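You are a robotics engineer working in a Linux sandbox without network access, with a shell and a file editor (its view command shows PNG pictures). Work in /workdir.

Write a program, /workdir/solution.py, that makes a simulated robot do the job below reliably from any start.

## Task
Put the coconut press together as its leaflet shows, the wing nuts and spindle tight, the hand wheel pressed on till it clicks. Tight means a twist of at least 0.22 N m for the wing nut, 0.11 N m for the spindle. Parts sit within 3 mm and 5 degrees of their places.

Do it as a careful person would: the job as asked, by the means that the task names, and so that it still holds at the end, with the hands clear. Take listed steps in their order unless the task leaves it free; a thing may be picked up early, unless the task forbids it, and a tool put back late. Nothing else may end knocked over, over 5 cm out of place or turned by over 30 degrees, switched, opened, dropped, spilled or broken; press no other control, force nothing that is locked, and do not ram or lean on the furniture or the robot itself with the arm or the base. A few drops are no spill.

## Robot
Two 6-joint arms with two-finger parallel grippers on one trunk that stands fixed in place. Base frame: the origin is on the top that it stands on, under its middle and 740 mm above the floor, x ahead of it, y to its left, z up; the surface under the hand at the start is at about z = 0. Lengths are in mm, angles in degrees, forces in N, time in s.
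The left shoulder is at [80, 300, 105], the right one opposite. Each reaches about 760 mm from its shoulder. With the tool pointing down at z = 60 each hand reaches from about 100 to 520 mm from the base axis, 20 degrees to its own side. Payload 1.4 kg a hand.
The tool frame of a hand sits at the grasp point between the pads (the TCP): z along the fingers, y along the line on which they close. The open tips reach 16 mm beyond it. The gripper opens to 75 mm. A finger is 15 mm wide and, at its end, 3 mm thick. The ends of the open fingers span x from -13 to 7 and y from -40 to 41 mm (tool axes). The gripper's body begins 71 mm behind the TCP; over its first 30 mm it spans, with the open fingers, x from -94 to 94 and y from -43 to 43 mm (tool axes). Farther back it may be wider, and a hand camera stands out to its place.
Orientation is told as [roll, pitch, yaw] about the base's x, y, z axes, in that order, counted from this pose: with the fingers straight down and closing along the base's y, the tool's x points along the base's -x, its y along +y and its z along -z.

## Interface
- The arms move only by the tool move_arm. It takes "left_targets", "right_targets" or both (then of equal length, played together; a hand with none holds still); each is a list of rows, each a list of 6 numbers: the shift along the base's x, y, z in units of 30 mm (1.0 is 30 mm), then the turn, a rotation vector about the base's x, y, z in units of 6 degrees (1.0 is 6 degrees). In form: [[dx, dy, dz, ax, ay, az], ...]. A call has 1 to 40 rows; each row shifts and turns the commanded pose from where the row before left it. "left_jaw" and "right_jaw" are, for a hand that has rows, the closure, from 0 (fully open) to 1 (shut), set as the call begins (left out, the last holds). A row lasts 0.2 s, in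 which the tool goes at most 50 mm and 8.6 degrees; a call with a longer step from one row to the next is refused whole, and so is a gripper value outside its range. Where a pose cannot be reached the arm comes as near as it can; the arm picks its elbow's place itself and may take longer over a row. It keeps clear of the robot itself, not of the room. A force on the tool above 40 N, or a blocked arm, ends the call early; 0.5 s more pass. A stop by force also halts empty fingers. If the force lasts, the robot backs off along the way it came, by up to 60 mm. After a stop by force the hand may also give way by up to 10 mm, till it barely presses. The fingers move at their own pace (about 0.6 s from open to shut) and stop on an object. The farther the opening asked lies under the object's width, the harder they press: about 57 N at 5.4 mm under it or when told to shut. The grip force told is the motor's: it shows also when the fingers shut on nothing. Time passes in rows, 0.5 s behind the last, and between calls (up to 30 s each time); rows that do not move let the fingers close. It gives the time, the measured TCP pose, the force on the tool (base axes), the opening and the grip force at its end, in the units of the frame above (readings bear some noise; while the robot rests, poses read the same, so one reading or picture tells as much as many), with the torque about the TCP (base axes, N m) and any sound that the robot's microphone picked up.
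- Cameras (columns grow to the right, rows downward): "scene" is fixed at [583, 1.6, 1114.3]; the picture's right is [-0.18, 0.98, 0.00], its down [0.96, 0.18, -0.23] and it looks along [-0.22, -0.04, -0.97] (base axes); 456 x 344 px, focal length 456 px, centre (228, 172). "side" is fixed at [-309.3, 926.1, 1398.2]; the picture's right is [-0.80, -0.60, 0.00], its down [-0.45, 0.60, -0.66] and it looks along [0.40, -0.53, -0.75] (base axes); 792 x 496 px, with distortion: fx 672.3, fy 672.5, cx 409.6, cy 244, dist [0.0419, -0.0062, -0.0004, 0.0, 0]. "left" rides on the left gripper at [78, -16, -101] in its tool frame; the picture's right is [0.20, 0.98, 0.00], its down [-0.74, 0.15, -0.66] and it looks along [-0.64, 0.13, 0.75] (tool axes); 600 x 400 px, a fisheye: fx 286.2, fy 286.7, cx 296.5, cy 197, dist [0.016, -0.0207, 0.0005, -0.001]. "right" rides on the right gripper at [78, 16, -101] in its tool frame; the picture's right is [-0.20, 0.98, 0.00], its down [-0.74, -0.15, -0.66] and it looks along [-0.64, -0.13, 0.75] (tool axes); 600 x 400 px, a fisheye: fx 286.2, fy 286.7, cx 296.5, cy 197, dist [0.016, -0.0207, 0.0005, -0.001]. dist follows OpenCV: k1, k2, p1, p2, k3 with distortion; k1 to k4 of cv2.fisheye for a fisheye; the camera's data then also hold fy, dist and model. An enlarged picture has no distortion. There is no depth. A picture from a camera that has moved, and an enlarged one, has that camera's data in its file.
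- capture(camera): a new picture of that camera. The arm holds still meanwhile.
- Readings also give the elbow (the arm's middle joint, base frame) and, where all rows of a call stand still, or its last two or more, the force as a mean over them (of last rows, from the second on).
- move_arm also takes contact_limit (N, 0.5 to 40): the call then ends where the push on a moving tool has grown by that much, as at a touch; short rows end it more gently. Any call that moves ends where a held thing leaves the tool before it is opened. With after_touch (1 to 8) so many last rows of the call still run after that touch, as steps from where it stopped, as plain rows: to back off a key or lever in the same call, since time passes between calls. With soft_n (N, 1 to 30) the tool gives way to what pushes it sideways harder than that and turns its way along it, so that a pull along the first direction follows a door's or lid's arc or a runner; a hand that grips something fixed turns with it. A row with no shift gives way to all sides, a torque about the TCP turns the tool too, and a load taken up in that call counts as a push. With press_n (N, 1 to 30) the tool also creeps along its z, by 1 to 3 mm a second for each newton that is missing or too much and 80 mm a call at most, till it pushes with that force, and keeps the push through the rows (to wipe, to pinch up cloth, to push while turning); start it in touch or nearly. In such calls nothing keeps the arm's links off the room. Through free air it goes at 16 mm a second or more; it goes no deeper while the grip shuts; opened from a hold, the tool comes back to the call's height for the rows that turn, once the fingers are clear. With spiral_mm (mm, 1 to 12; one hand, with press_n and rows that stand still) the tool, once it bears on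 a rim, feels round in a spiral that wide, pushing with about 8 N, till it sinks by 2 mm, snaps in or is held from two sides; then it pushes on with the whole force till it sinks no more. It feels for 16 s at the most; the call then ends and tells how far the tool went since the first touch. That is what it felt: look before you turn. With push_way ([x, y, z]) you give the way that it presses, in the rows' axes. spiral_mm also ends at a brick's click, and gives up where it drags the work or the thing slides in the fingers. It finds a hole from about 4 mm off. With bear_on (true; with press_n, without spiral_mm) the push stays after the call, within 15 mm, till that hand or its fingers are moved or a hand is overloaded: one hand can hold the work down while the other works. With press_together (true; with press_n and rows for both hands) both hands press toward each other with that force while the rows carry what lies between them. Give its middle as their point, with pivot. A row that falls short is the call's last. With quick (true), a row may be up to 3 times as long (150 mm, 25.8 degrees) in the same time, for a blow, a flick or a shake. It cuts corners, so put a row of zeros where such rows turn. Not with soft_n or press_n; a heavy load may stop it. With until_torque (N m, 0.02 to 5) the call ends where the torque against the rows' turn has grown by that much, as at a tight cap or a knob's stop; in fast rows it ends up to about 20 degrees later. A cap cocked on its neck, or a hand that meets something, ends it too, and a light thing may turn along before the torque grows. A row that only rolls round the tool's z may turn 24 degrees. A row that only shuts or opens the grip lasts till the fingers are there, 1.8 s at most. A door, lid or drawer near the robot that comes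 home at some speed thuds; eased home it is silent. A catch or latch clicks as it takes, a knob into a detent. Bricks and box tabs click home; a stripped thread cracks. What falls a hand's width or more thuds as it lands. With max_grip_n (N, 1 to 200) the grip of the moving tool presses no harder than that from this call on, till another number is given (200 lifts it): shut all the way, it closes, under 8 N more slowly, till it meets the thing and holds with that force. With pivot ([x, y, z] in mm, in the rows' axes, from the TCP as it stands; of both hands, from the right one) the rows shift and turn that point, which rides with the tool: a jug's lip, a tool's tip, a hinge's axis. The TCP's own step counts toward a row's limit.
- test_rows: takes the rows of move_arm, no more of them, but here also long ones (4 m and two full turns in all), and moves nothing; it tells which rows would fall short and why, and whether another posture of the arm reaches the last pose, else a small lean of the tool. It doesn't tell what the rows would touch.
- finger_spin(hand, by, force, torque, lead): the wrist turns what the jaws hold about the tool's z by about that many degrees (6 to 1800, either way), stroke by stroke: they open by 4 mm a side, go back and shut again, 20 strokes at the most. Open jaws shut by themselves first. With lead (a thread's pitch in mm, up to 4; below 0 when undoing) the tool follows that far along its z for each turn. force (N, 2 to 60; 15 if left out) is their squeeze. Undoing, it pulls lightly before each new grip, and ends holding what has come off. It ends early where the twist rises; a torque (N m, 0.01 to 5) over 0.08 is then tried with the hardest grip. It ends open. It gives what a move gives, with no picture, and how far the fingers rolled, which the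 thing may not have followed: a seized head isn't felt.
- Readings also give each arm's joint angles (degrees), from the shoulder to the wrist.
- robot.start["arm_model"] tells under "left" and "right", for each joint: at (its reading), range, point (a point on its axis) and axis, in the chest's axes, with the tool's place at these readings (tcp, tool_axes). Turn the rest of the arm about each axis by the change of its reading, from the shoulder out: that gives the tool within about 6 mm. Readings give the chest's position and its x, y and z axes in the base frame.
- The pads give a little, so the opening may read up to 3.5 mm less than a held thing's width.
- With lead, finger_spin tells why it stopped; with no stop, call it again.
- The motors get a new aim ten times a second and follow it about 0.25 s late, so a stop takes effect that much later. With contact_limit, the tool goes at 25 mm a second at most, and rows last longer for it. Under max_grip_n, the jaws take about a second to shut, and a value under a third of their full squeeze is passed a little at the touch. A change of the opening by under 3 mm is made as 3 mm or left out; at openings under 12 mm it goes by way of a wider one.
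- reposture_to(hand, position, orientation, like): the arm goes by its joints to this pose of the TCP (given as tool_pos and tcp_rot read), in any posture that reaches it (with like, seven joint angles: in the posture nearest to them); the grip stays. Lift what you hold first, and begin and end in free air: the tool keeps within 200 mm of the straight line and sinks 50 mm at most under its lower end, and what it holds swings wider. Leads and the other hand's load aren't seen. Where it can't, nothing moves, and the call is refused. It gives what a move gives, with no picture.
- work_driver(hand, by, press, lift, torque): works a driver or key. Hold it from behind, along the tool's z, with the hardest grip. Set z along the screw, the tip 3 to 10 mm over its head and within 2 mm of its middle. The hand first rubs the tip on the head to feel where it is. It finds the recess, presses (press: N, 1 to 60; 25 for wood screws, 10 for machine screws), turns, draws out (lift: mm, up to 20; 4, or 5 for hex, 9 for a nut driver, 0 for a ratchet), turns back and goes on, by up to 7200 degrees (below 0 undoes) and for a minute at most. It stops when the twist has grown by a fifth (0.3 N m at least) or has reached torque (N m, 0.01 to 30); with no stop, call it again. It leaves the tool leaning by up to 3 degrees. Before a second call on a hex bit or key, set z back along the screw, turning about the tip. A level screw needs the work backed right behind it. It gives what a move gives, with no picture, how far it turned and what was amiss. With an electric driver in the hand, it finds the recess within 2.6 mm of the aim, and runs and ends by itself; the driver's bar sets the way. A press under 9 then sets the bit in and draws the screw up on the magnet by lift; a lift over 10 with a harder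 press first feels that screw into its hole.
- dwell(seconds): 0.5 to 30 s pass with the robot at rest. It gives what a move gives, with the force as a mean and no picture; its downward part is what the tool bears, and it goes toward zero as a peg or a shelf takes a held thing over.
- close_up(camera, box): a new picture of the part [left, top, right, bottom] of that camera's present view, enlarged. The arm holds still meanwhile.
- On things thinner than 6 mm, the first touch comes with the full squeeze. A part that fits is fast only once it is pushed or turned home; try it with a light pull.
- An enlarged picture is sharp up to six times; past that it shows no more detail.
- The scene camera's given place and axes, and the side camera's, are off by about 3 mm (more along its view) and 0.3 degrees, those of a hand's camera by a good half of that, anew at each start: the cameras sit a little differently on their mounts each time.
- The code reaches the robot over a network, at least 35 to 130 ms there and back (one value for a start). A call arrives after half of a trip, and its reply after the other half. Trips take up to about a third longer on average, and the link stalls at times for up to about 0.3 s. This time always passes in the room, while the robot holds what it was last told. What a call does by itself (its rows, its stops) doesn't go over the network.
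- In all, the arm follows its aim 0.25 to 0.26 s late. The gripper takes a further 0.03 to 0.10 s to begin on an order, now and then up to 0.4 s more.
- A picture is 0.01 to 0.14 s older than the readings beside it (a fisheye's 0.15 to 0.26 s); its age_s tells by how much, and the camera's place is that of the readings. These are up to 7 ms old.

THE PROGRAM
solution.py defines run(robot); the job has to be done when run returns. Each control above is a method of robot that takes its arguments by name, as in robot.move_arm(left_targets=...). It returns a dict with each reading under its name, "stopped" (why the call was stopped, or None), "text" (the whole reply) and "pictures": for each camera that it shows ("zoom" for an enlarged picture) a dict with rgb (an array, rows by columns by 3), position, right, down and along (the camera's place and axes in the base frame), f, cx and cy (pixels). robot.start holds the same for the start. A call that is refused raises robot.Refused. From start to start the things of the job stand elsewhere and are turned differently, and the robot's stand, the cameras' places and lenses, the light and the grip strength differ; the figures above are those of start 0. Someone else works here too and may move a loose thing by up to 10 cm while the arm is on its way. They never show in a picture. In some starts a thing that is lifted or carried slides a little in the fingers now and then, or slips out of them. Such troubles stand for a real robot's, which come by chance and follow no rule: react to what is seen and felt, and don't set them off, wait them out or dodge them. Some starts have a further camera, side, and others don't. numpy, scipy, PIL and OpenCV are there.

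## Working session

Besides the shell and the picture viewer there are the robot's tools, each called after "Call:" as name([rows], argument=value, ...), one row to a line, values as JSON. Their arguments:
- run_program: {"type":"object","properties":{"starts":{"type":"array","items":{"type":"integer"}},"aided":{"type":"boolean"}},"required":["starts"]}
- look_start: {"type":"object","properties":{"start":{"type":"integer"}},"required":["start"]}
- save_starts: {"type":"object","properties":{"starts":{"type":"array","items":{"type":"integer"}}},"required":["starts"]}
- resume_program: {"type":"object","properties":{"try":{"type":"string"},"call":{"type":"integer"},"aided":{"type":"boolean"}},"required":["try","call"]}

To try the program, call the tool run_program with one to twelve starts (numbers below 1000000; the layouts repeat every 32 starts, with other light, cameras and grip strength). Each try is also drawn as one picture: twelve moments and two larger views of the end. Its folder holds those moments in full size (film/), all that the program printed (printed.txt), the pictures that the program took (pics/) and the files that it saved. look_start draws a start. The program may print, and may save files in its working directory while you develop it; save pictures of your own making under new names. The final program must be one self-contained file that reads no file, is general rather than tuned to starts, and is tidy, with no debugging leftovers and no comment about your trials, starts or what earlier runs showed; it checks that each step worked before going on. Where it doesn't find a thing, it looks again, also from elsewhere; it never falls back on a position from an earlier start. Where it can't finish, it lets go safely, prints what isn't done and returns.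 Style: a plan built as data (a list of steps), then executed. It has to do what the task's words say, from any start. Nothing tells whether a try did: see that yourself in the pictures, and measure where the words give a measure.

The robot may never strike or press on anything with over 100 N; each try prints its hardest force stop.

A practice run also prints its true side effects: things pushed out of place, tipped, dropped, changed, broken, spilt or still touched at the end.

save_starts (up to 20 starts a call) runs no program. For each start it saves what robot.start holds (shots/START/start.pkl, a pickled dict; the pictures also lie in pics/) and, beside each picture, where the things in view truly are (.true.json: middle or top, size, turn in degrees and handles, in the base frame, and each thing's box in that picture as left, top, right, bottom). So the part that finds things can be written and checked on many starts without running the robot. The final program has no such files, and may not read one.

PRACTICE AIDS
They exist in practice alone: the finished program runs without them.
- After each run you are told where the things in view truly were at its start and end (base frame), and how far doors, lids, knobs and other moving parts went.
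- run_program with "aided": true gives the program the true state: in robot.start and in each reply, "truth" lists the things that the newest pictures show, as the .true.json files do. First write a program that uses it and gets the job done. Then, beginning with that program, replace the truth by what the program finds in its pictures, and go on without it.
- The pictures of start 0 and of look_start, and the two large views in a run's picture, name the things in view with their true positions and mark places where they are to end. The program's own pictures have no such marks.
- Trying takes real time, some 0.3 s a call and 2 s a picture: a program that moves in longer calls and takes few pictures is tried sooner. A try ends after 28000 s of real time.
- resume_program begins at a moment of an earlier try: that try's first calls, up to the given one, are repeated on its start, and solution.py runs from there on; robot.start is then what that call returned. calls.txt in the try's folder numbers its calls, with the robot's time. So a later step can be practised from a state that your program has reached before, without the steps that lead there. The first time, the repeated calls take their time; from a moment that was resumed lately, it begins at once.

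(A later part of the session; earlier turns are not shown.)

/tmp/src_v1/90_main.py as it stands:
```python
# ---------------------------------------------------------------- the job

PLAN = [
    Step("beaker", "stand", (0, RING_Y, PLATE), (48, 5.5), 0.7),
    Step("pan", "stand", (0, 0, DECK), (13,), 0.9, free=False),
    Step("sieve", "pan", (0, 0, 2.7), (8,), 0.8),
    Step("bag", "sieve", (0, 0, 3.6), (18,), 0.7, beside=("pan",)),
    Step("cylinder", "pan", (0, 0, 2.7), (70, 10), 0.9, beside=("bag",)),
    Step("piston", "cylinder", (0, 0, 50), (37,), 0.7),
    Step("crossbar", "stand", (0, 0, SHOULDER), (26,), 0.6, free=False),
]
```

```bash
cd /workdir; cat src/85_skills.py src/90_main.py; cat dev/t_nut.py; cat mk.sh dev/mk.sh 2>/dev/null
```

```text
# ---------------------------------------------------------------- picking and placing

class Step:
    """A part and its seat, a frame on a support (None: the table); free: its turn about the vertical is free.

    gates: the heights above the seat at which the part has to pass something closely;
    slack: how exactly it has to be aimed there; finish: the Worker's method that ends the step;
    beside: other parts that show where the seat is; pitch and torque: of its thread.
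    """

    def __init__(self, part, support, seat, gates, slack, free=True, finish="set_down", beside=(), pitch=0, torque=0):
        self.part, self.support, self.offset, self.gates, self.slack = part, support, seat, gates, slack
        self.free, self.finish, self.beside, self.pitch, self.torque = free, finish, beside, pitch, torque


Choice = collections.namedtuple("Choice", "merit arm grip width way")


class Planner(Scout):
    """Chooses arm and grip for a step."""

    def seat(self, step):
        return self.world[step.support].pose() @ step.offset if step.support else step.offset

    def table_merits(self, arm, thing, poses, which=slice(None)):
        """Merits of grips on a thing that lies at each of the poses: (pose, grip, like turn of the part)."""
        grips = grips_of(thing)
        tools = poses[:, None, None] @ alike(thing.kind) @ grips.frames[which, None]
        room = Room(self.world, arm, (thing,), [(thing.shape, poses[0])] if len(poses) == 1 else [], True)
        merits, level = np.full(tools.shape[:3], -1.0), np.abs(tools[..., 2, 1]) < 0.1
        merits[level] = room.merits(tools[level], grips.opening, (0, 22, 55))
        return merits

    def seat_merits(self, arm, step):
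        """Merits of each grip (rows) for each way (columns) in which the part may be turned at its seat."""
        thing, seat, top = self.world[step.part], self.seat(step), max(step.gates)
        grips, ways = grips_of(thing), turns(15) if step.free else alike(thing.kind)
        room = Room(self.world, arm, (thing,), [] if step.free else [(thing.shape, seat)], True)
        lifts = (top - 5, top + 22) if step.pitch else (0, top / 2 + 6, top + 22)
        merits = room.merits(seat @ ways @ grips.frames[:, None], grips.opening, lifts)
        if step.pitch:
            merits = np.min([np.roll(merits, k, 1) for k in range(6)], axis=0)
        return merits, ways

    def best(self, arm, thing, pick, place, ways, which=slice(None)):
        """The best choice from the merits of picking (grip, like turn) and of placing (grip, way)."""
        grips, a, b = grips_of(thing), pick.max(1), place.max(1)
        merit = np.where(np.minimum(a, b) > 0, np.minimum(a, b) + 0.2 * (a + b) - grips.costs[which] + 1, 0)
        g = merit.argmax()
        like = alike(thing.kind)[pick[g].argmax()]
        return Choice(merit[g], arm, like @ grips.frames[which][g], grips.widths[which][g],
                      ways[place[g].argmax()] @ inv(like))

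    def choose(self, step):
        thing = self.world[step.part]
        return max((self.best(arm, thing, self.table_merits(arm, thing, thing.pose()[None])[0],
                              *self.seat_merits(arm, step)) for arm in self.arms), key=lambda choice: choice.merit)

    def free_places(self, thing, count):
        """Poses at random in which the thing would lie on bare table, well clear of all else."""
        world, rest = self.world, thing.kind.rests[0]
        cells = AREA[ndimage.distance_transform_edt(world.top) * CELL > 45]
        cells = cells[np.min([np.linalg.norm(cells - arm.base[:2], axis=1) for arm in self.arms], axis=0) < 470]
        cells = cells[self.random.integers(len(cells), size=40 * count)]
        poses = frame(np.c_[cells, np.zeros(len(cells))], spin(2, self.random.uniform(0, 360, len(cells)))) @ rest
        skin = thing.shape.skin[::len(thing.shape.skin) // 60 + 1]
        balls = placed(poses, np.c_[skin, np.zeros(len(skin))])
        on_top = ndimage.map_coordinates(world.top, np.moveaxis(balls[..., :2] - AREA[0, 0], -1, 0) / CELL, order=0)
        clear = Room(world, self.arms[0], (thing,)).apart(balls[..., :3].reshape(-1, 3)).reshape(len(poses), -1)
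        return poses[(clear.min(1) > 22) & on_top.all(1)][:count]

    def relay(self, step, after=None):
        """A step that lays the part on the table where a grip takes it on to its seat, and the choice for it."""
        thing, found = self.world[step.part], []
        poses, grips = self.free_places(thing, 250), grips_of(thing)
        if not len(poses):
            raise Trouble("no free place on the table")
        leading = lambda merits: np.argsort(grips.costs - merits.max(1))[:10]
        onward = np.zeros(len(poses))
        for arm in self.arms:
            place = self.seat_merits(arm, step)[0]
            which = [g for g in leading(place) if place[g].max() > 0]
            merits = np.minimum(self.table_merits(arm, thing, poses, which).max(2), place[which].max(1))
            onward = np.maximum(onward, (merits - 0.5 * grips.costs[which]).max(1, initial=0))
        order = np.argsort(-onward)[:40]
        for arm in self.arms:
            pick = self.table_merits(arm, thing, thing.pose()[None])[0]
            which = leading(pick)
            for k, place in zip(order, self.table_merits(arm, thing, poses[order], which)):
                choice = self.best(arm, thing, pick[which], place, alike(thing.kind), which)
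                found.append((min(choice.merit - 1, onward[k]) + 0.3 * onward[k] * (choice.merit > 0), k, choice))
        merit, k, choice = max(found, key=lambda entry: entry[0])
        trace("relay", thing.name, merit, onward[k], choice.arm.name, choice.merit, poses[k][:3, 3], yaw_of(poses[k]))
        if choice.merit <= 0 or onward[k] <= 0:
            raise Trouble(f"no grip takes the {thing.name} to its seat")
        return Step(step.part, None, poses[k], (0,), 4, free=False), choice


class Worker(Planner):
    IN_HAND = [3, 1, 3, 3, 5, 3]

    def hover(self, thing, tool):
        """The lift of the tool at which its fingertips are well above the thing."""
        return apply(thing.pose(), thing.shape.corners)[:, 2].max() - tool[2, 3] + 42

    def pick(self, thing, choice):
        world, grips, arm = self.world, grips_of(thing), choice.arm
        tool = lambda lift: shifted(thing.pose() @ choice.grip, lift * Z)
        high = self.hover(thing, tool(0))
        self.go(arm, tool(high), gap=grips.opening)
        world.orient(arm)
        for lift in (high - 20, 0):
            if not world.look_at(arm.camera, thing):
                raise Trouble(f"the {thing.name} is not where it was")
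            if lift == 0:
                arm.settle(tool(high - 20), PAD, [2, 2, 4, 2, 2, 2])
            arm.glide(arm.line(tool(lift)), pace=10)
        world.look_at(arm.camera, thing)
        arm.settle(tool(0), PAD, [1.2, 1.2, 1, 2, 2, 2])
        arm.jaws(0, rows=7, max_grip_n=grips.force)
        trace("gripped", thing.name, arm.gap, arm.squeeze)
        if not choice.width - 4.5 < arm.gap < choice.width + 4:
            raise Trouble(f"the fingers did not get the {thing.name}")
        arm.held = thing
        thing.hang_on(arm, [0.8, 1.2, 0.8, 1.5, 1.5, 1.5], self.IN_HAND)
        arm.glide(arm.line(shifted(arm.pose(), 35 * Z)), pace=12)
        self.check_hold(arm)

    def check_hold(self, arm):
        thing = arm.held
        self.world.belief.loosen(thing.name, [0.1, 0.05, 0.1, 0.1, 0.2, 0.1])
        if not self.world.look_at(arm.camera, thing):
            raise Trouble(f"the {thing.name} is not in the hand")
        trace("hold", thing.name, arm.gap, arm.squeeze, self.world.belief[thing.name])

    def measure(self, arm, step):
        """Look at the held part and at its seat with every camera that can see them."""
        world, thing = self.world, arm.held
        self.check_hold(arm)
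        if step.support:
            around = [world[name] for name in (step.support, *step.beside)]
            points = np.vstack([apply(T, thing.shape.corners * [1.25, 1.25, 1]) for T in (thing.pose(), self.seat(step))])
            world.look(arm.camera, around, points)
            for camera in world.fixed:
                world.look(camera, [*around, thing], points)
            trace("relative", thing.name, (inv(self.seat(step)) @ thing.pose())[:3, 3], lean_of(thing.pose()), "sd", np.sqrt(np.diag(thing.seen_from(world[step.support])[1])))

    def height(self, step):
        return self.world[step.part].pose()[2, 3] - self.seat(step)[2, 3]

    def bring(self, arm, step, way):
        """Carry the held part over its seat and lower it through its gates."""
        thing = arm.held
        tool = lambda lift: shifted(self.seat(step) @ way @ inv(thing.pose()) @ arm.pose(), lift * Z)
        self.go(arm, tool(step.gates[0] + 22))
        self.world.orient(arm)
        self.measure(arm, step)
        for gate in step.gates:
            for attempt in range(5):
                arm.glide(arm.line(tool(gate + 4)), pace=8, free=gate == step.gates[0])
                for _ in range(3):
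                    self.measure(arm, step)
                    foot = (inv(arm.pose()) @ thing.pose())[:3, 3]
                    if not arm.settle(tool(gate + 4), foot, [step.slack, step.slack, 2, 1, 1, 1.5]):
                        break
                if not step.support or step.pitch:
                    break
                arm.glide(arm.line(tool(max(gate - 7, -2))), pace=5, free=False)
                self.check_hold(arm)
                trace("gate", gate, self.height(step), arm.force, (inv(self.seat(step)) @ thing.pose())[:2, 3])
                if self.height(step) < gate - 3:
                    break
            else:
                raise Trouble(f"the {thing.name} does not go in")
        return tool

    def set_down(self, arm, step, tool):
        thing, world = arm.held, self.world
        for _ in range(20):
            goal = max(self.height(step) - 12, -2.5)
            arm.glide(arm.line(tool(goal)), pace=5, free=False, still=2)
            trace("down", goal, self.height(step), arm.force, (inv(self.seat(step)) @ thing.pose())[:2, 3])
            if goal <= -2.5 or self.height(step) > goal + 8:
                break
        self.measure(arm, step)
        self.release(arm, world["stand"] if step.support else None)
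        for camera in (arm.camera, *world.fixed):
            world.look_at(camera, thing, [world[step.support]] if step.support else [])
        T = inv(self.seat(step)) @ thing.pose()
        trace("placed", thing.name, T[:3, 3], lean_of(T), yaw_of(T), "in stand", (inv(world["stand"].pose()) @ thing.pose())[:3, 3])

    def release(self, arm, parent):
        thing = arm.held
        thing.hang_on(parent, [0.7, 0.7, 0.7, 0.7, 0.7, 1], [2, 2, 2, 2, 2, 2])
        arm.held = None
        arm.jaws(grips_of(thing).opening, rows=3)
        arm.glide(arm.line(shifted(arm.pose(), (self.hover(thing, arm.pose()) - 10) * Z)), pace=12)

    def carry_out(self, step, choice):
        for other in self.arms:
            if other is not choice.arm:
                self.park(other)
        self.pick(self.world[step.part], choice)
        getattr(self, step.finish)(choice.arm, step, self.bring(choice.arm, step, choice.way))

    def fit_part(self, step):
        choice = self.choose(step)
        trace("choose", step.part, choice.arm.name, choice.merit, choice.width, lean_of(DOWN @ choice.grip[:3, :3]))
        if choice.merit < 1.1:
            self.carry_out(*self.relay(step))
            choice = self.choose(step)
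        if choice.merit <= 0:
            raise Trouble(f"no grip takes the {step.part} to its seat")
        self.carry_out(step, choice)
# ---------------------------------------------------------------- the job

PLAN = [
    Step("beaker", "stand", flat(0, RING_Y, z=PLATE), (44, 6), 0.7),
    Step("pan", "stand", flat(0, 0, z=DECK), (12,), 0.9, free=False),
    Step("sieve", "pan", flat(0, 0, z=4.2), (8,), 0.8),
    Step("bag", "sieve", flat(0, 0, z=4.7), (16,), 0.7, beside=("pan",)),
    Step("cylinder", "pan", flat(0, 0, z=4.1), (70, 9), 0.9, beside=("bag",)),
    Step("piston", "cylinder", flat(0, 0, z=51), (37,), 0.7),
    Step("crossbar", "stand", flat(0, 0, z=SHOULDER), (26,), 0.6, free=False),
    Step("first nut", "stand", flat(POST_X, 0, z=SHOULDER + 12), (14,), 0.5, finish="screw", pitch=1.5, torque=0.22),
    Step("second nut", "stand", flat(-POST_X, 0, z=SHOULDER + 12), (14,), 0.5, finish="screw", pitch=1.5, torque=0.22),
    Step("spindle", "crossbar", flat(0, 0, z=-3), (25,), 0.6, finish="screw", pitch=4, torque=0.11),
    Step("wheel", "spindle", flat(0, 0, z=63.7), (11,), 0.6, finish="press_on"),
]
def about(T, c, ang, dz=0): return shifted(frame(c) @ frame(R=rot(Z*ang)) @ frame(-c) @ T, dz*Z)
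def screw(self, arm, step, tool):
    W=self.world; th=arm.held; rb=arm.robot
    checkpoint(self, rb, 'hover')
    def rep(tag, look=True):
        if look:
            W.belief.loosen(th.name,[.3,.3,.3,.5,.5,.5]); W.look_at(arm.camera, th, [W['crossbar']])
        T=inv(self.seat(step))@th.pose(); t=min((e[1] for e in DEV['truth']['nut']),key=lambda t:-t['centre'][2])
        trace('X',tag,'rel',T[:3,3],'yaw',yaw_of(T),'lean',lean_of(T),'F',arm.force,'T',arm.torque,'aim-q',arm.aim-arm.q,'true',t['centre'],t['yaw'],t['tilt'],arm.reply['stopped'])
    for h in (13,10,7):
        arm.glide(arm.line(tool(h)),pace=4,free=False,still=2); rep('down %d'%h)
    T0=tool(self.height(step)-5); c=self.seat(step)[:3,3]
    for a in range(15,91,15):
        arm.follow([arm.readings_for(about(T0,c,-a))],pace=25,free=False); rep('turn %d'%a)
    checkpoint(self, rb, 'turned')
    arm.follow([arm.readings_for(about(T0,c,-90,14))],pace=4,free=False,still=2); rep('pull')
    arm.follow([arm.readings_for(about(T0,c,-90,2))],pace=4,free=False,still=2); rep('back')
    th.hang_on(W['stand'],[.5]*6,[1]*6); arm.held=None; arm.jaws(60,rows=4); rep('open')
    print(arm.reply['text'])
Worker.screw=screw
def run(robot):
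    rb = Log(robot)
    try:
        w = restore('/workdir/runs/019_start12/cp_crossbar.pkl', rb)
        for step in PLAN[6:8]:
            checkpoint(w, rb, step.part); w.fit_part(step); compare(w.world, [step.part, 'stand'])
        checkpoint(w, rb, 'end')
    except Exception: traceback.print_exc()
    finally: rb.save()
#!/bin/bash
# mk.sh test.py [extra line]: build a development solution.py
cd /workdir; (for f in src/*.py; do cat $f; echo; echo; done; cat dev/harness.py; cat $1; echo "$2") > solution.py; python3 -c "import ast;ast.parse(open('/workdir/solution.py').read())"
```

```bash
cd /workdir; cat src/60_world.py src/70_plan.py src/80_moves.py
```

```text
# ---------------------------------------------------------------- the things on the table, and looking at them

CELL = 4.0
AREA = np.stack(np.meshgrid(np.arange(-80, 800, CELL), np.arange(-800, 760, CELL), indexing="ij"), -1)
ARM_FOOT = Shape([(0, 0, [(0, 0, 0), (39, 0, 0), (39, 55, 0), (56, 85, 0), (56, 135, 0), (0, 150, 0)])],
                 [box((-38, 38), (-102, 102), (0, 8))])
MAST = turned((0, 0, 0), (50, 0, 0), (50, 90, 0), (32, 100, 0), (32, 500, 0), (0, 500, 0))


class Survey:
    """A whole picture, read for where on the table each colour lies."""

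    def __init__(self, view, eye, shapes, balls):
        self.view, self.eye, self.back = view, eye, inv(eye)
        self.open = np.ones(view.size[::-1], np.uint8)
        self._pixels, self._maps = {}, {}
        centres = apply(self.back, balls[:, :3])
        for centre, radius in zip(centres, balls[:, 3]):
            if np.linalg.norm(centre) > 1.6 * radius:
                across = unit(np.cross(centre, X))
                self.cover(centre + circle(radius + 1, 0, 10)[:, :2] @ [across, unit(np.cross(centre, across))])
        for shape, pose in shapes:
            self.cover_shape(shape, pose)
        self.colours = view.colours()
        uv, inside = self.pixels(0)
        top = view.sample(self.colours, uv[inside & (view.sample(self.open, uv) > 0)][::5])
        self.top = np.zeros(AREA.shape[:2], np.uint8)
        if len(top) > 100:
            self.colours[..., :3] -= np.median(top[(top[:, 0] < np.percentile(top[:, 0], 12) + 0.1), :3], axis=0)
            bare = ndimage.binary_opening(self.map("table", 0) > 0.6, iterations=3)
            labels, _ = ndimage.label(bare)
            cells = np.argwhere(bare & (np.bincount(labels.ravel())[labels] > 400))
            if len(cells):
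                cv2.fillConvexPoly(self.top, cv2.convexHull(cells[:, ::-1].astype(np.int32)), 1)

    def cover(self, points):
        points = points[unit(points)[:, 2] > 0.2]
        if len(points) > 2:
            outline = self.view.project(points).clip(-4000, 4000).round().astype(np.int32)
            cv2.fillConvexPoly(self.open, cv2.convexHull(outline), 0)
            self._maps.clear()

    def cover_shape(self, shape, pose):
        for piece in shape.pieces:
            self.cover(apply(self.back @ pose, piece))

    def pixels(self, z):
        if z not in self._pixels:
            points = apply(self.back, np.dstack([AREA, np.full(AREA.shape[:2], z)])).astype(np.float32)
            self._pixels[z] = self.view.project(points).astype(np.float32), self.view.shows(points, 1)
        return self._pixels[z]

    def map(self, colour, z):
        """For each cell at height z, how much it shows the colour (None: whether it is in sight)."""
        if (colour, z) not in self._maps:
            share = self.open.astype(np.float32)
            if colour:
                middle, spread = COLOURS[colour]
                share *= np.exp(-(((self.colours - middle) / spread) ** 4).sum(2))
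            uv, inside = self.pixels(z)
            self._maps[colour, z] = cv2.remap(share, uv, None, cv2.INTER_LINEAR) * inside
        return self._maps[colour, z]

    def mean(self, colour, points):
        """For each cell as the origin, the mean of the colour's map at the points."""
        total, (rows, columns) = np.zeros(AREA.shape[:2], np.float32), AREA.shape[:2]
        for i, j, k in np.round(points / [CELL, CELL, 8]).astype(int):
            total[max(-i, 0):rows - max(i, 0), max(-j, 0):columns - max(j, 0)] += \
                self.map(colour, 8.0 * k)[max(i, 0):rows - max(-i, 0), max(j, 0):columns - max(-j, 0)]
        return total / len(points)

    def likely(self, kind, rest, count):
        """The places where the colours suit a part best: (score, x, y, yaw)."""
        period, best, yaws = kind.period(rest), 0, 0
        for yaw in np.arange(0, period, np.clip(900 / kind.shape.radius, 5, 22.5)) if period > 60 else [0]:
            T, score = flat(0, 0, yaw), self.top
            for colour, points in kind.marks(rest):
                points = apply(T, points)
                if colour == "table":
                    score = score * ((self.mean(colour, points) + 0.12) / (self.mean(None, points) + 0.2)) ** 2
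                else:
                    score = score * self.mean(colour, points) / (0.6 * self.mean(None, points) + 0.4)
            best, yaws = np.maximum(best, score), np.where(score > best, yaw, yaws)
        best, found = cv2.GaussianBlur(best, (0, 0), 0.8), []
        for _ in range(count):
            at = np.unravel_index(best.argmax(), best.shape)
            found.append((best[at], *AREA[at], yaws[at]))
            best[np.linalg.norm(AREA - AREA[at], axis=2) < max(0.6 * kind.shape.radius, 25)] = 0
        return found


class World:
    FLOOR = np.diag(np.square([0.12, 0.12, 0.2, 0.06, 0.06, 0.06]))

    def __init__(self, robot):
        self.robot, self.belief = robot, Belief()
        self.arms = [Arm(robot, name, self.belief) for name in ("left", "right")]
        self.fixed = [Thing(self.belief, name).put(View(picture).pose, [3.5, 3.5, 5, 0.35, 0.35, 0.35])
                      for name, picture in robot.start["pictures"].items() if name in ("scene", "side")]
        self.lenses = {name: View(picture) for name, picture in robot.start["pictures"].items()}
        self.things = {name: Thing(self.belief, name, KINDS[name.split()[-1]]) for name in
                       ("stand", "leaflet", "pan", "crossbar", "piston", "sieve", "bag", "cylinder", "block",
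                        "beaker", "wheel", "first nut", "second nut", "spindle")}
        self.fixtures = [(ARM_FOOT, flat(*arm.base[:2])) for arm in self.arms] + [(MAST, flat(0, 0))]
        self.top, self.clutter = np.zeros(AREA.shape[:2], np.uint8), []
        self.met = {name: set() for name in self.lenses}

    def __getitem__(self, name):
        return self.things[name]

    def shapes(self, but=()):
        return self.fixtures + [(thing.shape, thing.pose()) for thing in self.things.values()
                                if thing.known and thing not in but]

    def screen(self, camera, but):
        back = inv(camera.pose())
        balls = placed(back, np.vstack([arm.bulk() for arm in self.arms]))
        balls = balls[np.linalg.norm(balls[:, :3], axis=1) > 1.5 * balls[:, 3]]
        balls[:, 3] = 1.2 * balls[:, 3] + 1
        return Screen([(shape, back @ pose) for shape, pose in self.shapes(but)], balls)

    def picture(self, camera, points=None):
        """A new picture: the whole view, or a close-up of the points. None if they are out of view."""
        if points is None:
            return View(self.robot.capture(camera=camera.name)["pictures"][camera.name])
        lens, points = self.lenses[camera.name], apply(inv(camera.pose()), points)
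        points = points[lens.shows(points, 0)]
        if len(points) < 2:
            return None
        uv = lens.project(points)
        shape = np.ones(2) if lens.fisheye else lens.size / lens.size.min()
        least = max(120 * lens.f[0] / np.linalg.norm(points.mean(0)), lens.size.min() / 6)
        half = np.minimum(max(least, *(1.15 * np.ptp(uv, axis=0) / shape)) * shape, lens.size) / 2
        if lens.fisheye and half[0] > 150:
            return self.picture(camera)
        middle = ((uv.min(0) + uv.max(0)) / 2).clip(half, lens.size - half)
        corners = np.r_[middle - half, middle + half].round().astype(int).tolist()
        return View(self.robot.close_up(camera=camera.name, box=corners)["pictures"]["zoom"])

    def fit(self, view, camera, thing, company=(), stirred=False):
        pose, spread = thing.seen_from(camera, stirred)
        members = [(other.shape, inv(thing.pose()) @ other.pose()) for other in (thing, *company)]
        fit = Fit(view, members, pose, self.screen(camera, (thing, *company)))
        fit.search(spread)
        fit.refine(spread)
        return fit

    def learn(self, camera, thing, fit, loose=1.0):
        self.belief.learn(lambda: inv(camera.pose()) @ thing.pose(), thing.keys + camera.keys,
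                          fit.pose, fit.H, fit.pull, self.FLOOR * loose ** 2)

    def survey(self, camera, view=None):
        return Survey(view or self.picture(camera), camera.pose(), self.shapes(),
                      np.vstack([arm.bulk() for arm in self.arms]))

    def stand_up(self, thing, rest, x, y, yaw, sigma):
        """Take a thing to lie on the table there."""
        turns_ = np.array([1, 1, 0, 0, 0, min(1.5, 50 / thing.shape.radius) * (thing.kind.period(rest) > 0)])
        thing.rest = rest
        thing.put(flat(x, y, yaw) @ rest, sigma * turns_ + [0, 0, 0.2, 0.05, 0.05, 0], play=4 * turns_)

    def examine(self, camera, thing, rest, x, y, yaw):
        """Look closely at a place where the thing may be; gives the best fit and its place, or None."""
        back, period, large = inv(camera.pose()), thing.kind.period(rest), thing.shape.radius > 100
        view = self.picture(camera, np.vstack([apply(flat(x, y, yaw + turn) @ rest, 1.1 * thing.shape.corners)
                                               for turn in ((0, 180) if large else (0, 90, 180, 270))]))
        if view is None:
            return None
        angles = np.add.outer(np.arange(0, period, 90), np.arange(-12, 13, 3)) if large else np.arange(0, period or 1, 7.5)
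        poses = [back @ flat(x, y, yaw + angle) @ rest for angle in angles.ravel()]
        steps = np.linspace(-1, 1, 15 if period else 25) * np.clip(0.45 * thing.shape.radius, 12, 32)
        rough, found = Fit(view, [(thing.shape, frame())], poses[0], self.screen(camera, (thing,))), []
        for pose in rough.rank(poses, box(steps, steps, (0,)) @ back[:3, :3].T):
            T = camera.pose() @ pose @ inv(rest)
            if len(found) < 3 and all(abs(wrap(yaw_of(T) - place[3], period)) > 20 for _, place in found):
                place = (rest, T[0, 3], T[1, 3], yaw_of(T))
                self.stand_up(thing, *place, 2.5)
                found.append((self.fit(view, camera, thing), place))
        thing.local = None
        return max(found, key=lambda entry: entry[0].match * entry[0].count / (entry[0].count + 40), default=None)

    def find(self, camera, things):
        """Search the camera's whole view for things whose place is not known."""
        survey = self.survey(camera)
        for thing in things:
            places = sorted(((score, k, *place) for k, rest in enumerate(thing.kind.rests)
                             for score, *place in survey.likely(thing.kind, rest, 3)), reverse=True)
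            best = None
            for score, k, *place in places:
                if score < max(0.2, 0.6 * places[0][0]):
                    break
                found = self.examine(camera, thing, thing.kind.rests[k], *place)
                if found:
                    trace("examine", camera.name, thing.name, score, found[0].match, found[0].count, found[1][1:], fit=found[0])
                    merit = score * found[0].match ** 2
                    if found[0].match > 0.5 and (best is None or merit > best[0]):
                        best = (merit, *found)
            if best:
                self.stand_up(thing, *best[2], 25)
                self.learn(camera, thing, best[1])
                self.met[camera.name].add(thing)
                survey.cover_shape(thing.shape, thing.pose())
        self.top |= survey.top
        return survey

    def note_clutter(self, survey):
        """Take large wooden or painted things that are not of the job as blocks in the way."""
        warm = sum(survey.map(colour, 24.0) for colour in ("wood", "brass", "red")) > 0.4
        labels, count = ndimage.label(ndimage.binary_opening(ndimage.binary_closing(warm, iterations=2), iterations=2))
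        for k in range(1, count + 1):
            cells = AREA[labels == k]
            if len(cells) > 700 and self.top[labels == k].mean() > 0.2:
                foot = cells[ConvexHull(cells).vertices]
                self.clutter.append((Shape([], [[(x, y, z) for x, y in foot for z in (0, 80)]]), frame()))

    def recognise(self, view, camera, thing, loose=1.0):
        """Measure a thing in a picture: true if it is there, false if it is not, None if it cannot be told."""
        fit, (pose, spread) = self.fit(view, camera, thing), thing.seen_from(camera)
        if fit.count < 25:
            return None
        stirred = thing.play.any() and (fit.match < 0.85 or fit.surprise(pose, spread + self.FLOOR) > 25)
        if stirred:
            other = self.fit(view, camera, thing, stirred=True)
            fit = other if other.count >= 25 and other.match > fit.match - 0.02 else fit
        surprise = fit.surprise(pose, spread + self.FLOOR * loose ** 2)
        trace("look", camera.name, thing.name, fit.match, fit.count, between(pose, fit.pose), surprise, fit=fit)
        if fit.match < 0.5:
            return False
        if stirred and surprise > 25:
            self.belief.loosen(thing.name, thing.play)
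        self.learn(camera, thing, fit, loose)
        return True

    def look(self, camera, things, points):
        """Measure things in one close-up of the points; gives for each what recognise gives."""
        view = self.picture(camera, points)
        return [view and self.recognise(view, camera, thing) for thing in things]

    def look_at(self, camera, thing, others=()):
        """Measure a thing close up, after the others in the same picture."""
        return self.look(camera, [*others, thing], apply(thing.pose(), thing.shape.corners))[-1]

    def in_view(self, camera, count):
        """The things that fill most of a camera's view, apart from those in a hand."""
        lens, back, sizes = self.lenses[camera.name], inv(camera.pose()), []
        for thing in self.things.values():
            if thing.known and thing.name != "leaflet" and not isinstance(thing.parent, Arm):
                points = apply(back @ thing.pose(), thing.shape.corners)
                shown = lens.shows(points, 20).mean()
                sizes.append((shown * thing.shape.radius / np.linalg.norm(points.mean(0)), thing.name))
        return [self[name] for size, name in sorted(sizes, reverse=True)[:count] if size > 0.06]

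    def orient(self, arm):
        """Learn where the hand truly is from all that its camera sees; true if that worked."""
        view, things = self.picture(arm.camera), self.in_view(arm.camera, 7)
        if things and not arm.calibrated:
            fit = self.fit(view, arm.camera, things[0], things[1:])
            trace("orient", arm.name, fit.match, fit.count, between(things[0].seen_from(arm.camera)[0], fit.pose), fit=fit)
            if fit.match < 0.45 or fit.count < 100:
                return False
            self.learn(arm.camera, things[0], fit, 10)
        for thing in things[:4 if arm.calibrated else 7]:
            fit = self.fit(view, arm.camera, thing)
            trace("around", arm.name, thing.name, fit.match, fit.count, between(thing.seen_from(arm.camera)[0], fit.pose), fit=fit)
            if fit.match > 0.55 and fit.count > 30:
                self.learn(arm.camera, thing, fit, 2)
        return bool(things)

    def check_mount(self, arm):
        """Learn how the camera sits on the hand from the edges of the open fingers."""
        fingers = Thing(self.belief, arm.name + " fingers", Kind(make_fingers(), {})).put(frame(), [0.01] * 6, arm)
        pose, spread = fingers.seen_from(arm.camera)
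        fit = Fit(self.picture(arm.camera), [(fingers.shape, frame())], pose, Screen([], np.zeros((0, 4))))
        fit.search(spread)
        fit.refine(spread)
        trace("mount", arm.name, fit.match, fit.count, between(pose, fit.pose), fit=fit)
        if fit.match > 0.5:
            self.learn(arm.camera, fingers, fit, 3)
# ---------------------------------------------------------------- keeping clear, and choosing grips

class Room:
    """What one arm has to keep clear of, but for some things; extra shapes count as well.

    alone: take the other arm to be parked.
    """

    def __init__(self, world, arm, but=(), extra=(), alone=False):
        self.arm = arm
        shapes = world.shapes((*but, arm.held)) + world.clutter + list(extra)
        self.shapes = [(shape, inv(pose), apply(pose, shape.centre)) for shape, pose in shapes]
        other = world.arms[arm is world.arms[0]]
        self.other = other.balls(PARKED[other.name], other.gap) if alone else other.bulk()
        self.other = self.other[self.other[:, 3] > 9]
        reach = np.vstack([AREA[world.top > 0], [(0, -410)]] + [apply(pose, shape.corners)[:, :2]
                                                                for shape, pose in world.shapes()])
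        self.far, self.right = max(reach[:, 0].max(), 600) + 10, reach[:, 1].min() - 80

    def apart(self, points):
        """How far points lie from the things and the room's walls."""
        gaps, square = np.minimum(self.far - points[:, 0], points[:, 1] - self.right), (points ** 2).sum(1)
        for shape, back, centre in self.shapes:
            near = np.flatnonzero(square - 2 * points @ centre + centre @ centre < (shape.radius + shape.NEAR) ** 2)
            gaps[near] = np.minimum(gaps[near], shape.distance(apply(back, points[near])))
        return gaps

    def gaps(self, balls):
        points = balls[..., :3].reshape(-1, 3)
        gaps = np.minimum(points[:, 2], self.apart(points))
        near = np.flatnonzero(((points > self.other[:, :3].min(0) - 130)
                               & (points < self.other[:, :3].max(0) + 130)).all(1))
        for *centre, radius in self.other:
            gaps[near] = np.minimum(gaps[near], np.linalg.norm(points[near] - centre, axis=1) - radius - 15)
        return gaps.reshape(balls.shape[:-1]) - balls[..., 3]

    def spare(self, q, gap):
        """The arm's clearance for close work, in multiples of what each part of it needs."""
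        balls = self.arm.balls(q, gap)[..., :-2, :]
        return (self.gaps(balls) / np.interp(balls[..., 3], (2, 8, 20, 46), (1.6, 4, 7, 12))).min(-1)

    def clearance(self, q):
        """The clearance in mm of the arm and its load."""
        arm = self.arm
        balls = arm.balls(q, arm.gap)[..., :-2, :]
        if arm.held:
            skin = apply(inv(arm.pose()) @ arm.held.pose(), arm.held.shape.skin)
            balls = np.concatenate([balls, placed(chain(q, arm.base)[0], np.c_[skin, np.full(len(skin), 3)])], -2)
        return self.gaps(balls).min(-1)

    def passable(self, a, b, ends, margin):
        """Is the straight way between two sets of joint angles free? Near the route's ends less room will do."""
        q = np.linspace(a, b, int(travel(a, b) / 14) + 2)
        need = np.min([np.minimum(margin, clear - 3 + 0.15 * travel(q, end)) for end, clear in ends], axis=0)
        return (self.clearance(q) > need).all()

    def route(self, goal, margin=20):
        """True joint angles that lead from where the arm is to goal."""
        arm, random = self.arm, np.random.default_rng(0)
        start = joints_for(arm.pose(), arm.base)
        ends = [(q, self.clearance(q)) for q in (start, goal)]
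        if self.passable(start, goal, ends, margin):
            return [goal]
        for count, spread in ((60, 0.6), (160, 1.0), (300, 1.8)):
            share = random.uniform(-0.3, 1.3, (count, 1)).clip(0, 1)
            vias = start + share * (goal - start) + spread * random.normal(size=(count, 6)) * [8, 12, 14, 14, 10, 18]
            vias += spread * random.uniform(size=(count, 1)) * [0, -35, 0, 8, 0, 0]
            vias = vias.clip(LOW + arm.bias + 5, HIGH + arm.bias - 5)
            nodes = np.vstack([start, goal, vias[(self.clearance(vias) > margin) & (arm.ease(vias) > 0)]])
            lean = chain(nodes, arm.base)[0][:, 2, :3]
            cost = travel(nodes[:, None], nodes) + 40 + 300 * np.linalg.norm(lean[:, None] - lean, axis=2)
            free = set()
            for _ in range(6 * count):
                length, before = dijkstra(cost, indices=1, return_predecessors=True)
                if np.isinf(length[0]):
                    break
                legs = [(0, before[0])]
                while legs[-1][1] != 1:
                    legs.append((legs[-1][1], before[legs[-1][1]]))
                for i, j in legs:
                    if (i, j) not in free and not self.passable(nodes[i], nodes[j], ends, margin):
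                        cost[i, j] = cost[j, i] = 0
                        break
                    free.add((i, j))
                else:
                    return [nodes[j] for _, j in legs]
        if margin > 8:
            return self.route(goal, margin / 2)
        raise Trouble("no free way for the arm")

    def merits(self, tools, gap, lifts):
        """How good tool poses are to work at, coming straight from above; above zero they will do."""
        q = joints_for(shifted(tools[..., None, :, :], np.outer(lifts, Z)), self.arm.base)
        merit = np.minimum((self.arm.ease(q).min(-1) - 2.5) / 14, 1)
        ease = merit.copy()
        for k in range(len(lifts)):
            left = merit > 0
            if left.any():
                merit[left] = np.minimum(merit[left], (self.spare(q[left][:, k], gap) - 1) / 1.5)
        return np.where(merit > 0, merit + 0.3 * ease, -1)


def travel(a, b):
    """About how far the hand goes between two sets of joint angles, in mm."""
    return np.linalg.norm((a - b) * [7, 6, 5, 3.5, 3, 2], axis=-1)


PAD = np.array([-1.0, 0, 9])                # the point between the pads that a part is held at


def jaw_frames(sites, tilts, floor=None, about=None):
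    """Tool frames in a part's frame, with the jaws leaning about their closing line.

    sites: (x, y, direction of closing); floor: the height that the fingertips reach down to;
    about: instead of that, the height of the pads' middle.
    """
    frames = []
    for (x, y, yaw), tilt in itertools.product(sites, tilts):
        R = rot(Z * (yaw - 90)) @ rot(-Y * tilt) @ DOWN
        z = about or floor + 7 * np.cos(np.radians(tilt)) + 7.5 * abs(np.sin(np.radians(tilt)))
        frames.append(frame([x, y, z] - R @ PAD, R))
    return frames


class Grips:
    """Ways to take a part with a squeeze of force; each family is (width, frames), the better ones first."""

    def __init__(self, force, play, *families):
        self.frames = np.array([T for _, frames in families for T in frames])
        self.widths = np.array([width for width, frames in families for _ in frames])
        self.tilts = np.degrees(np.arctan2(-self.frames[:, 2, 0], -self.frames[:, 2, 2]))
        self.costs = np.abs(self.tilts) / 200 + [0.2 * k for k, (_, frames) in enumerate(families) for _ in frames]
        self.force, self.opening = force, min(self.widths.max() + 2 * play, OPENING)


def turns(step):
    """Frames turned about z, all the way round."""
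    return frame(R=spin(2, np.arange(0, 360, step)))


def alike(kind):
    """The turns about its z that leave a part as it is."""
    return turns(360 / kind.fold if kind.fold else 15)


def on_wall(radius, angles):
    return [(radius * np.cos(np.radians(a)), radius * np.sin(np.radians(a)), a + flip)
            for a in angles for flip in (0, 180)]


def across(*directions):
    return [(0, 0, direction) for direction in directions]


TILTS = range(-20, 61, 10)
GRIPS = {
    "beaker": Grips(12, 9, (52, jaw_frames(across(90), TILTS, 23))),
    "pan": Grips(45, 7, (3, jaw_frames(on_wall(64.5, range(-65, 246, 10)), range(-20, 41, 10), 7.5))),
    "sieve": Grips(30, 11, (16, jaw_frames(across(90), TILTS, 8.5))),
    "bag": Grips(20, 11, (23, jaw_frames(across(90), TILTS, 54.5))),
    "cylinder": Grips(45, 8, (3, jaw_frames(on_wall(46.3, [0]), TILTS, 73))),
    "piston": Grips(40, 11, (24, jaw_frames(across(90), TILTS, 29.5))),
    "crossbar": Grips(55, 9, (31.7, jaw_frames(across(90), TILTS, 3)),
                      (28.5, jaw_frames(across(*range(-75, 76, 15)), TILTS, 14.3))),
    "nut": Grips(40, 9, (20.7, jaw_frames(across(90), TILTS, 3.5)), (20.7, jaw_frames(across(75, 105), TILTS, 3.5))),
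    "spindle": Grips(50, 10, (27.6, jaw_frames(across(90), [*range(-90, -29, 10), *range(30, 91, 5)], about=57))),
    "wheel": Grips(50, 9, (48.5, jaw_frames(across(30), range(-20, 81, 10), about=19.5))),
}


def grips_of(thing):
    return GRIPS[thing.name.split()[-1]]
# ---------------------------------------------------------------- getting about, and finding things

class Scout:
    """Moves the arms through free air, and keeps the picture of the table up to date."""
    PARKINGS = ((45, 0), (0, 40), (70, 15), (20, -12))         # turns of the left and the right arm

    def __init__(self, robot):
        self.world, self.random = World(robot), np.random.default_rng(1)
        self.arms = self.world.arms

    def drive(self, arm, joints, last=None, **options):
        """Go round all that is in the way to true joint angles; last is the reading to end at."""
        route = Room(self.world, arm).route(joints, 20 if arm.calibrated else 40)
        path = [q - arm.bias for q in route]
        arm.glide(path if last is None else path[:-1] + [last], **options)

    def go(self, arm, goal, **options):
        self.drive(arm, joints_for(goal, arm.base), arm.readings_for(goal), **options)

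    def park(self, arm, turn=None):
        turn = self.PARKINGS[0][self.arms.index(arm)] if turn is None else turn
        rest = REST + turn * np.eye(6)[0]
        if travel(arm.q + arm.bias, rest) > 60:
            self.drive(arm, rest, pace=46)

    def viewpoint(self, arm, target, distance, steep=1.0, scatter=0.0):
        """True joint angles from which the hand's camera sees the target past its fingers; None if there are none."""
        camera, room, count = arm.camera.pose(), Room(self.world, arm), 3000
        camera = inv(arm.pose()) @ camera
        turn, pitch, side = self.random.uniform((-180, -80, -35), (180, 30, 35), (count, 3)).T
        R = spin(2, turn) @ spin(1, pitch) @ spin(0, side) @ DOWN
        sight = R @ unit(camera[:3, 2] - 0.25 * camera[:3, 1])
        eyes = target - distance * self.random.uniform(0.8, 1.3, (count, 1)) * sight
        q = joints_for(frame(eyes - R @ camera[:3, 3], R), arm.base)
        merit = -steep * sight[:, 2] - travel(q, arm.q) / 5000 * (not scatter) + scatter * self.random.random(count)
        left = np.flatnonzero((arm.ease(q) > 8) & (sight[:, 2] < -0.4))
        left = left[np.argsort(-merit[left])][:200]
        for k in left[room.clearance(q[left]) > (30 if arm.calibrated else 55)] if len(left) else ():
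            if not any(shape.hides(apply(inv(pose), [target + 25 * Z]), apply(inv(pose), eyes[k]))[0]
                       for shape, pose in self.world.fixtures):
                return q[k]
        return None

    def calibrate(self, arm):
        """Learn the arm's errors from views of the things near it."""
        world, views = self.world, 0
        places = sorted((thing.pose()[:3, 3] for thing in world.things.values() if thing.known),
                        key=lambda p: np.linalg.norm(p - arm.base - [300, 0, -100]))
        stand = world["stand"].pose()[:3, 3]
        for target in [(stand + places[0]) / 2, *places[:5]]:
            q = self.viewpoint(arm, target, 330)
            if q is not None:
                self.drive(arm, q, gap=OPENING)
                if world.orient(arm):
                    arm.calibrated, views = True, views + 1
                    trace("calibrated", arm.name, arm.bias)
                    if views == 2:
                        break
        if not arm.calibrated:
            raise Trouble(f"the {arm.name} hand's camera recognises nothing")

    def missing(self):
        return [thing for thing in self.world.things.values() if not thing.known]

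    def sweep(self):
        """Search the fixed cameras' views for what is missing, and measure it with each of them."""
        world, sought = self.world, self.missing()
        for camera in world.fixed:
            if self.missing():
                world.find(camera, self.missing())
            for thing in world.things.values():
                if thing.known and thing not in world.met[camera.name] and world.look_at(camera, thing):
                    world.met[camera.name].add(thing)

    def begin(self):
        world = self.world
        for arm in self.arms:
            world.check_mount(arm)
        world.find(world.fixed[0], [world["stand"], world["leaflet"]])
        for turns_ in self.PARKINGS:
            for arm, turn in zip(self.arms, turns_):
                self.park(arm, turn)
            self.sweep()
            if not self.missing():
                break
```

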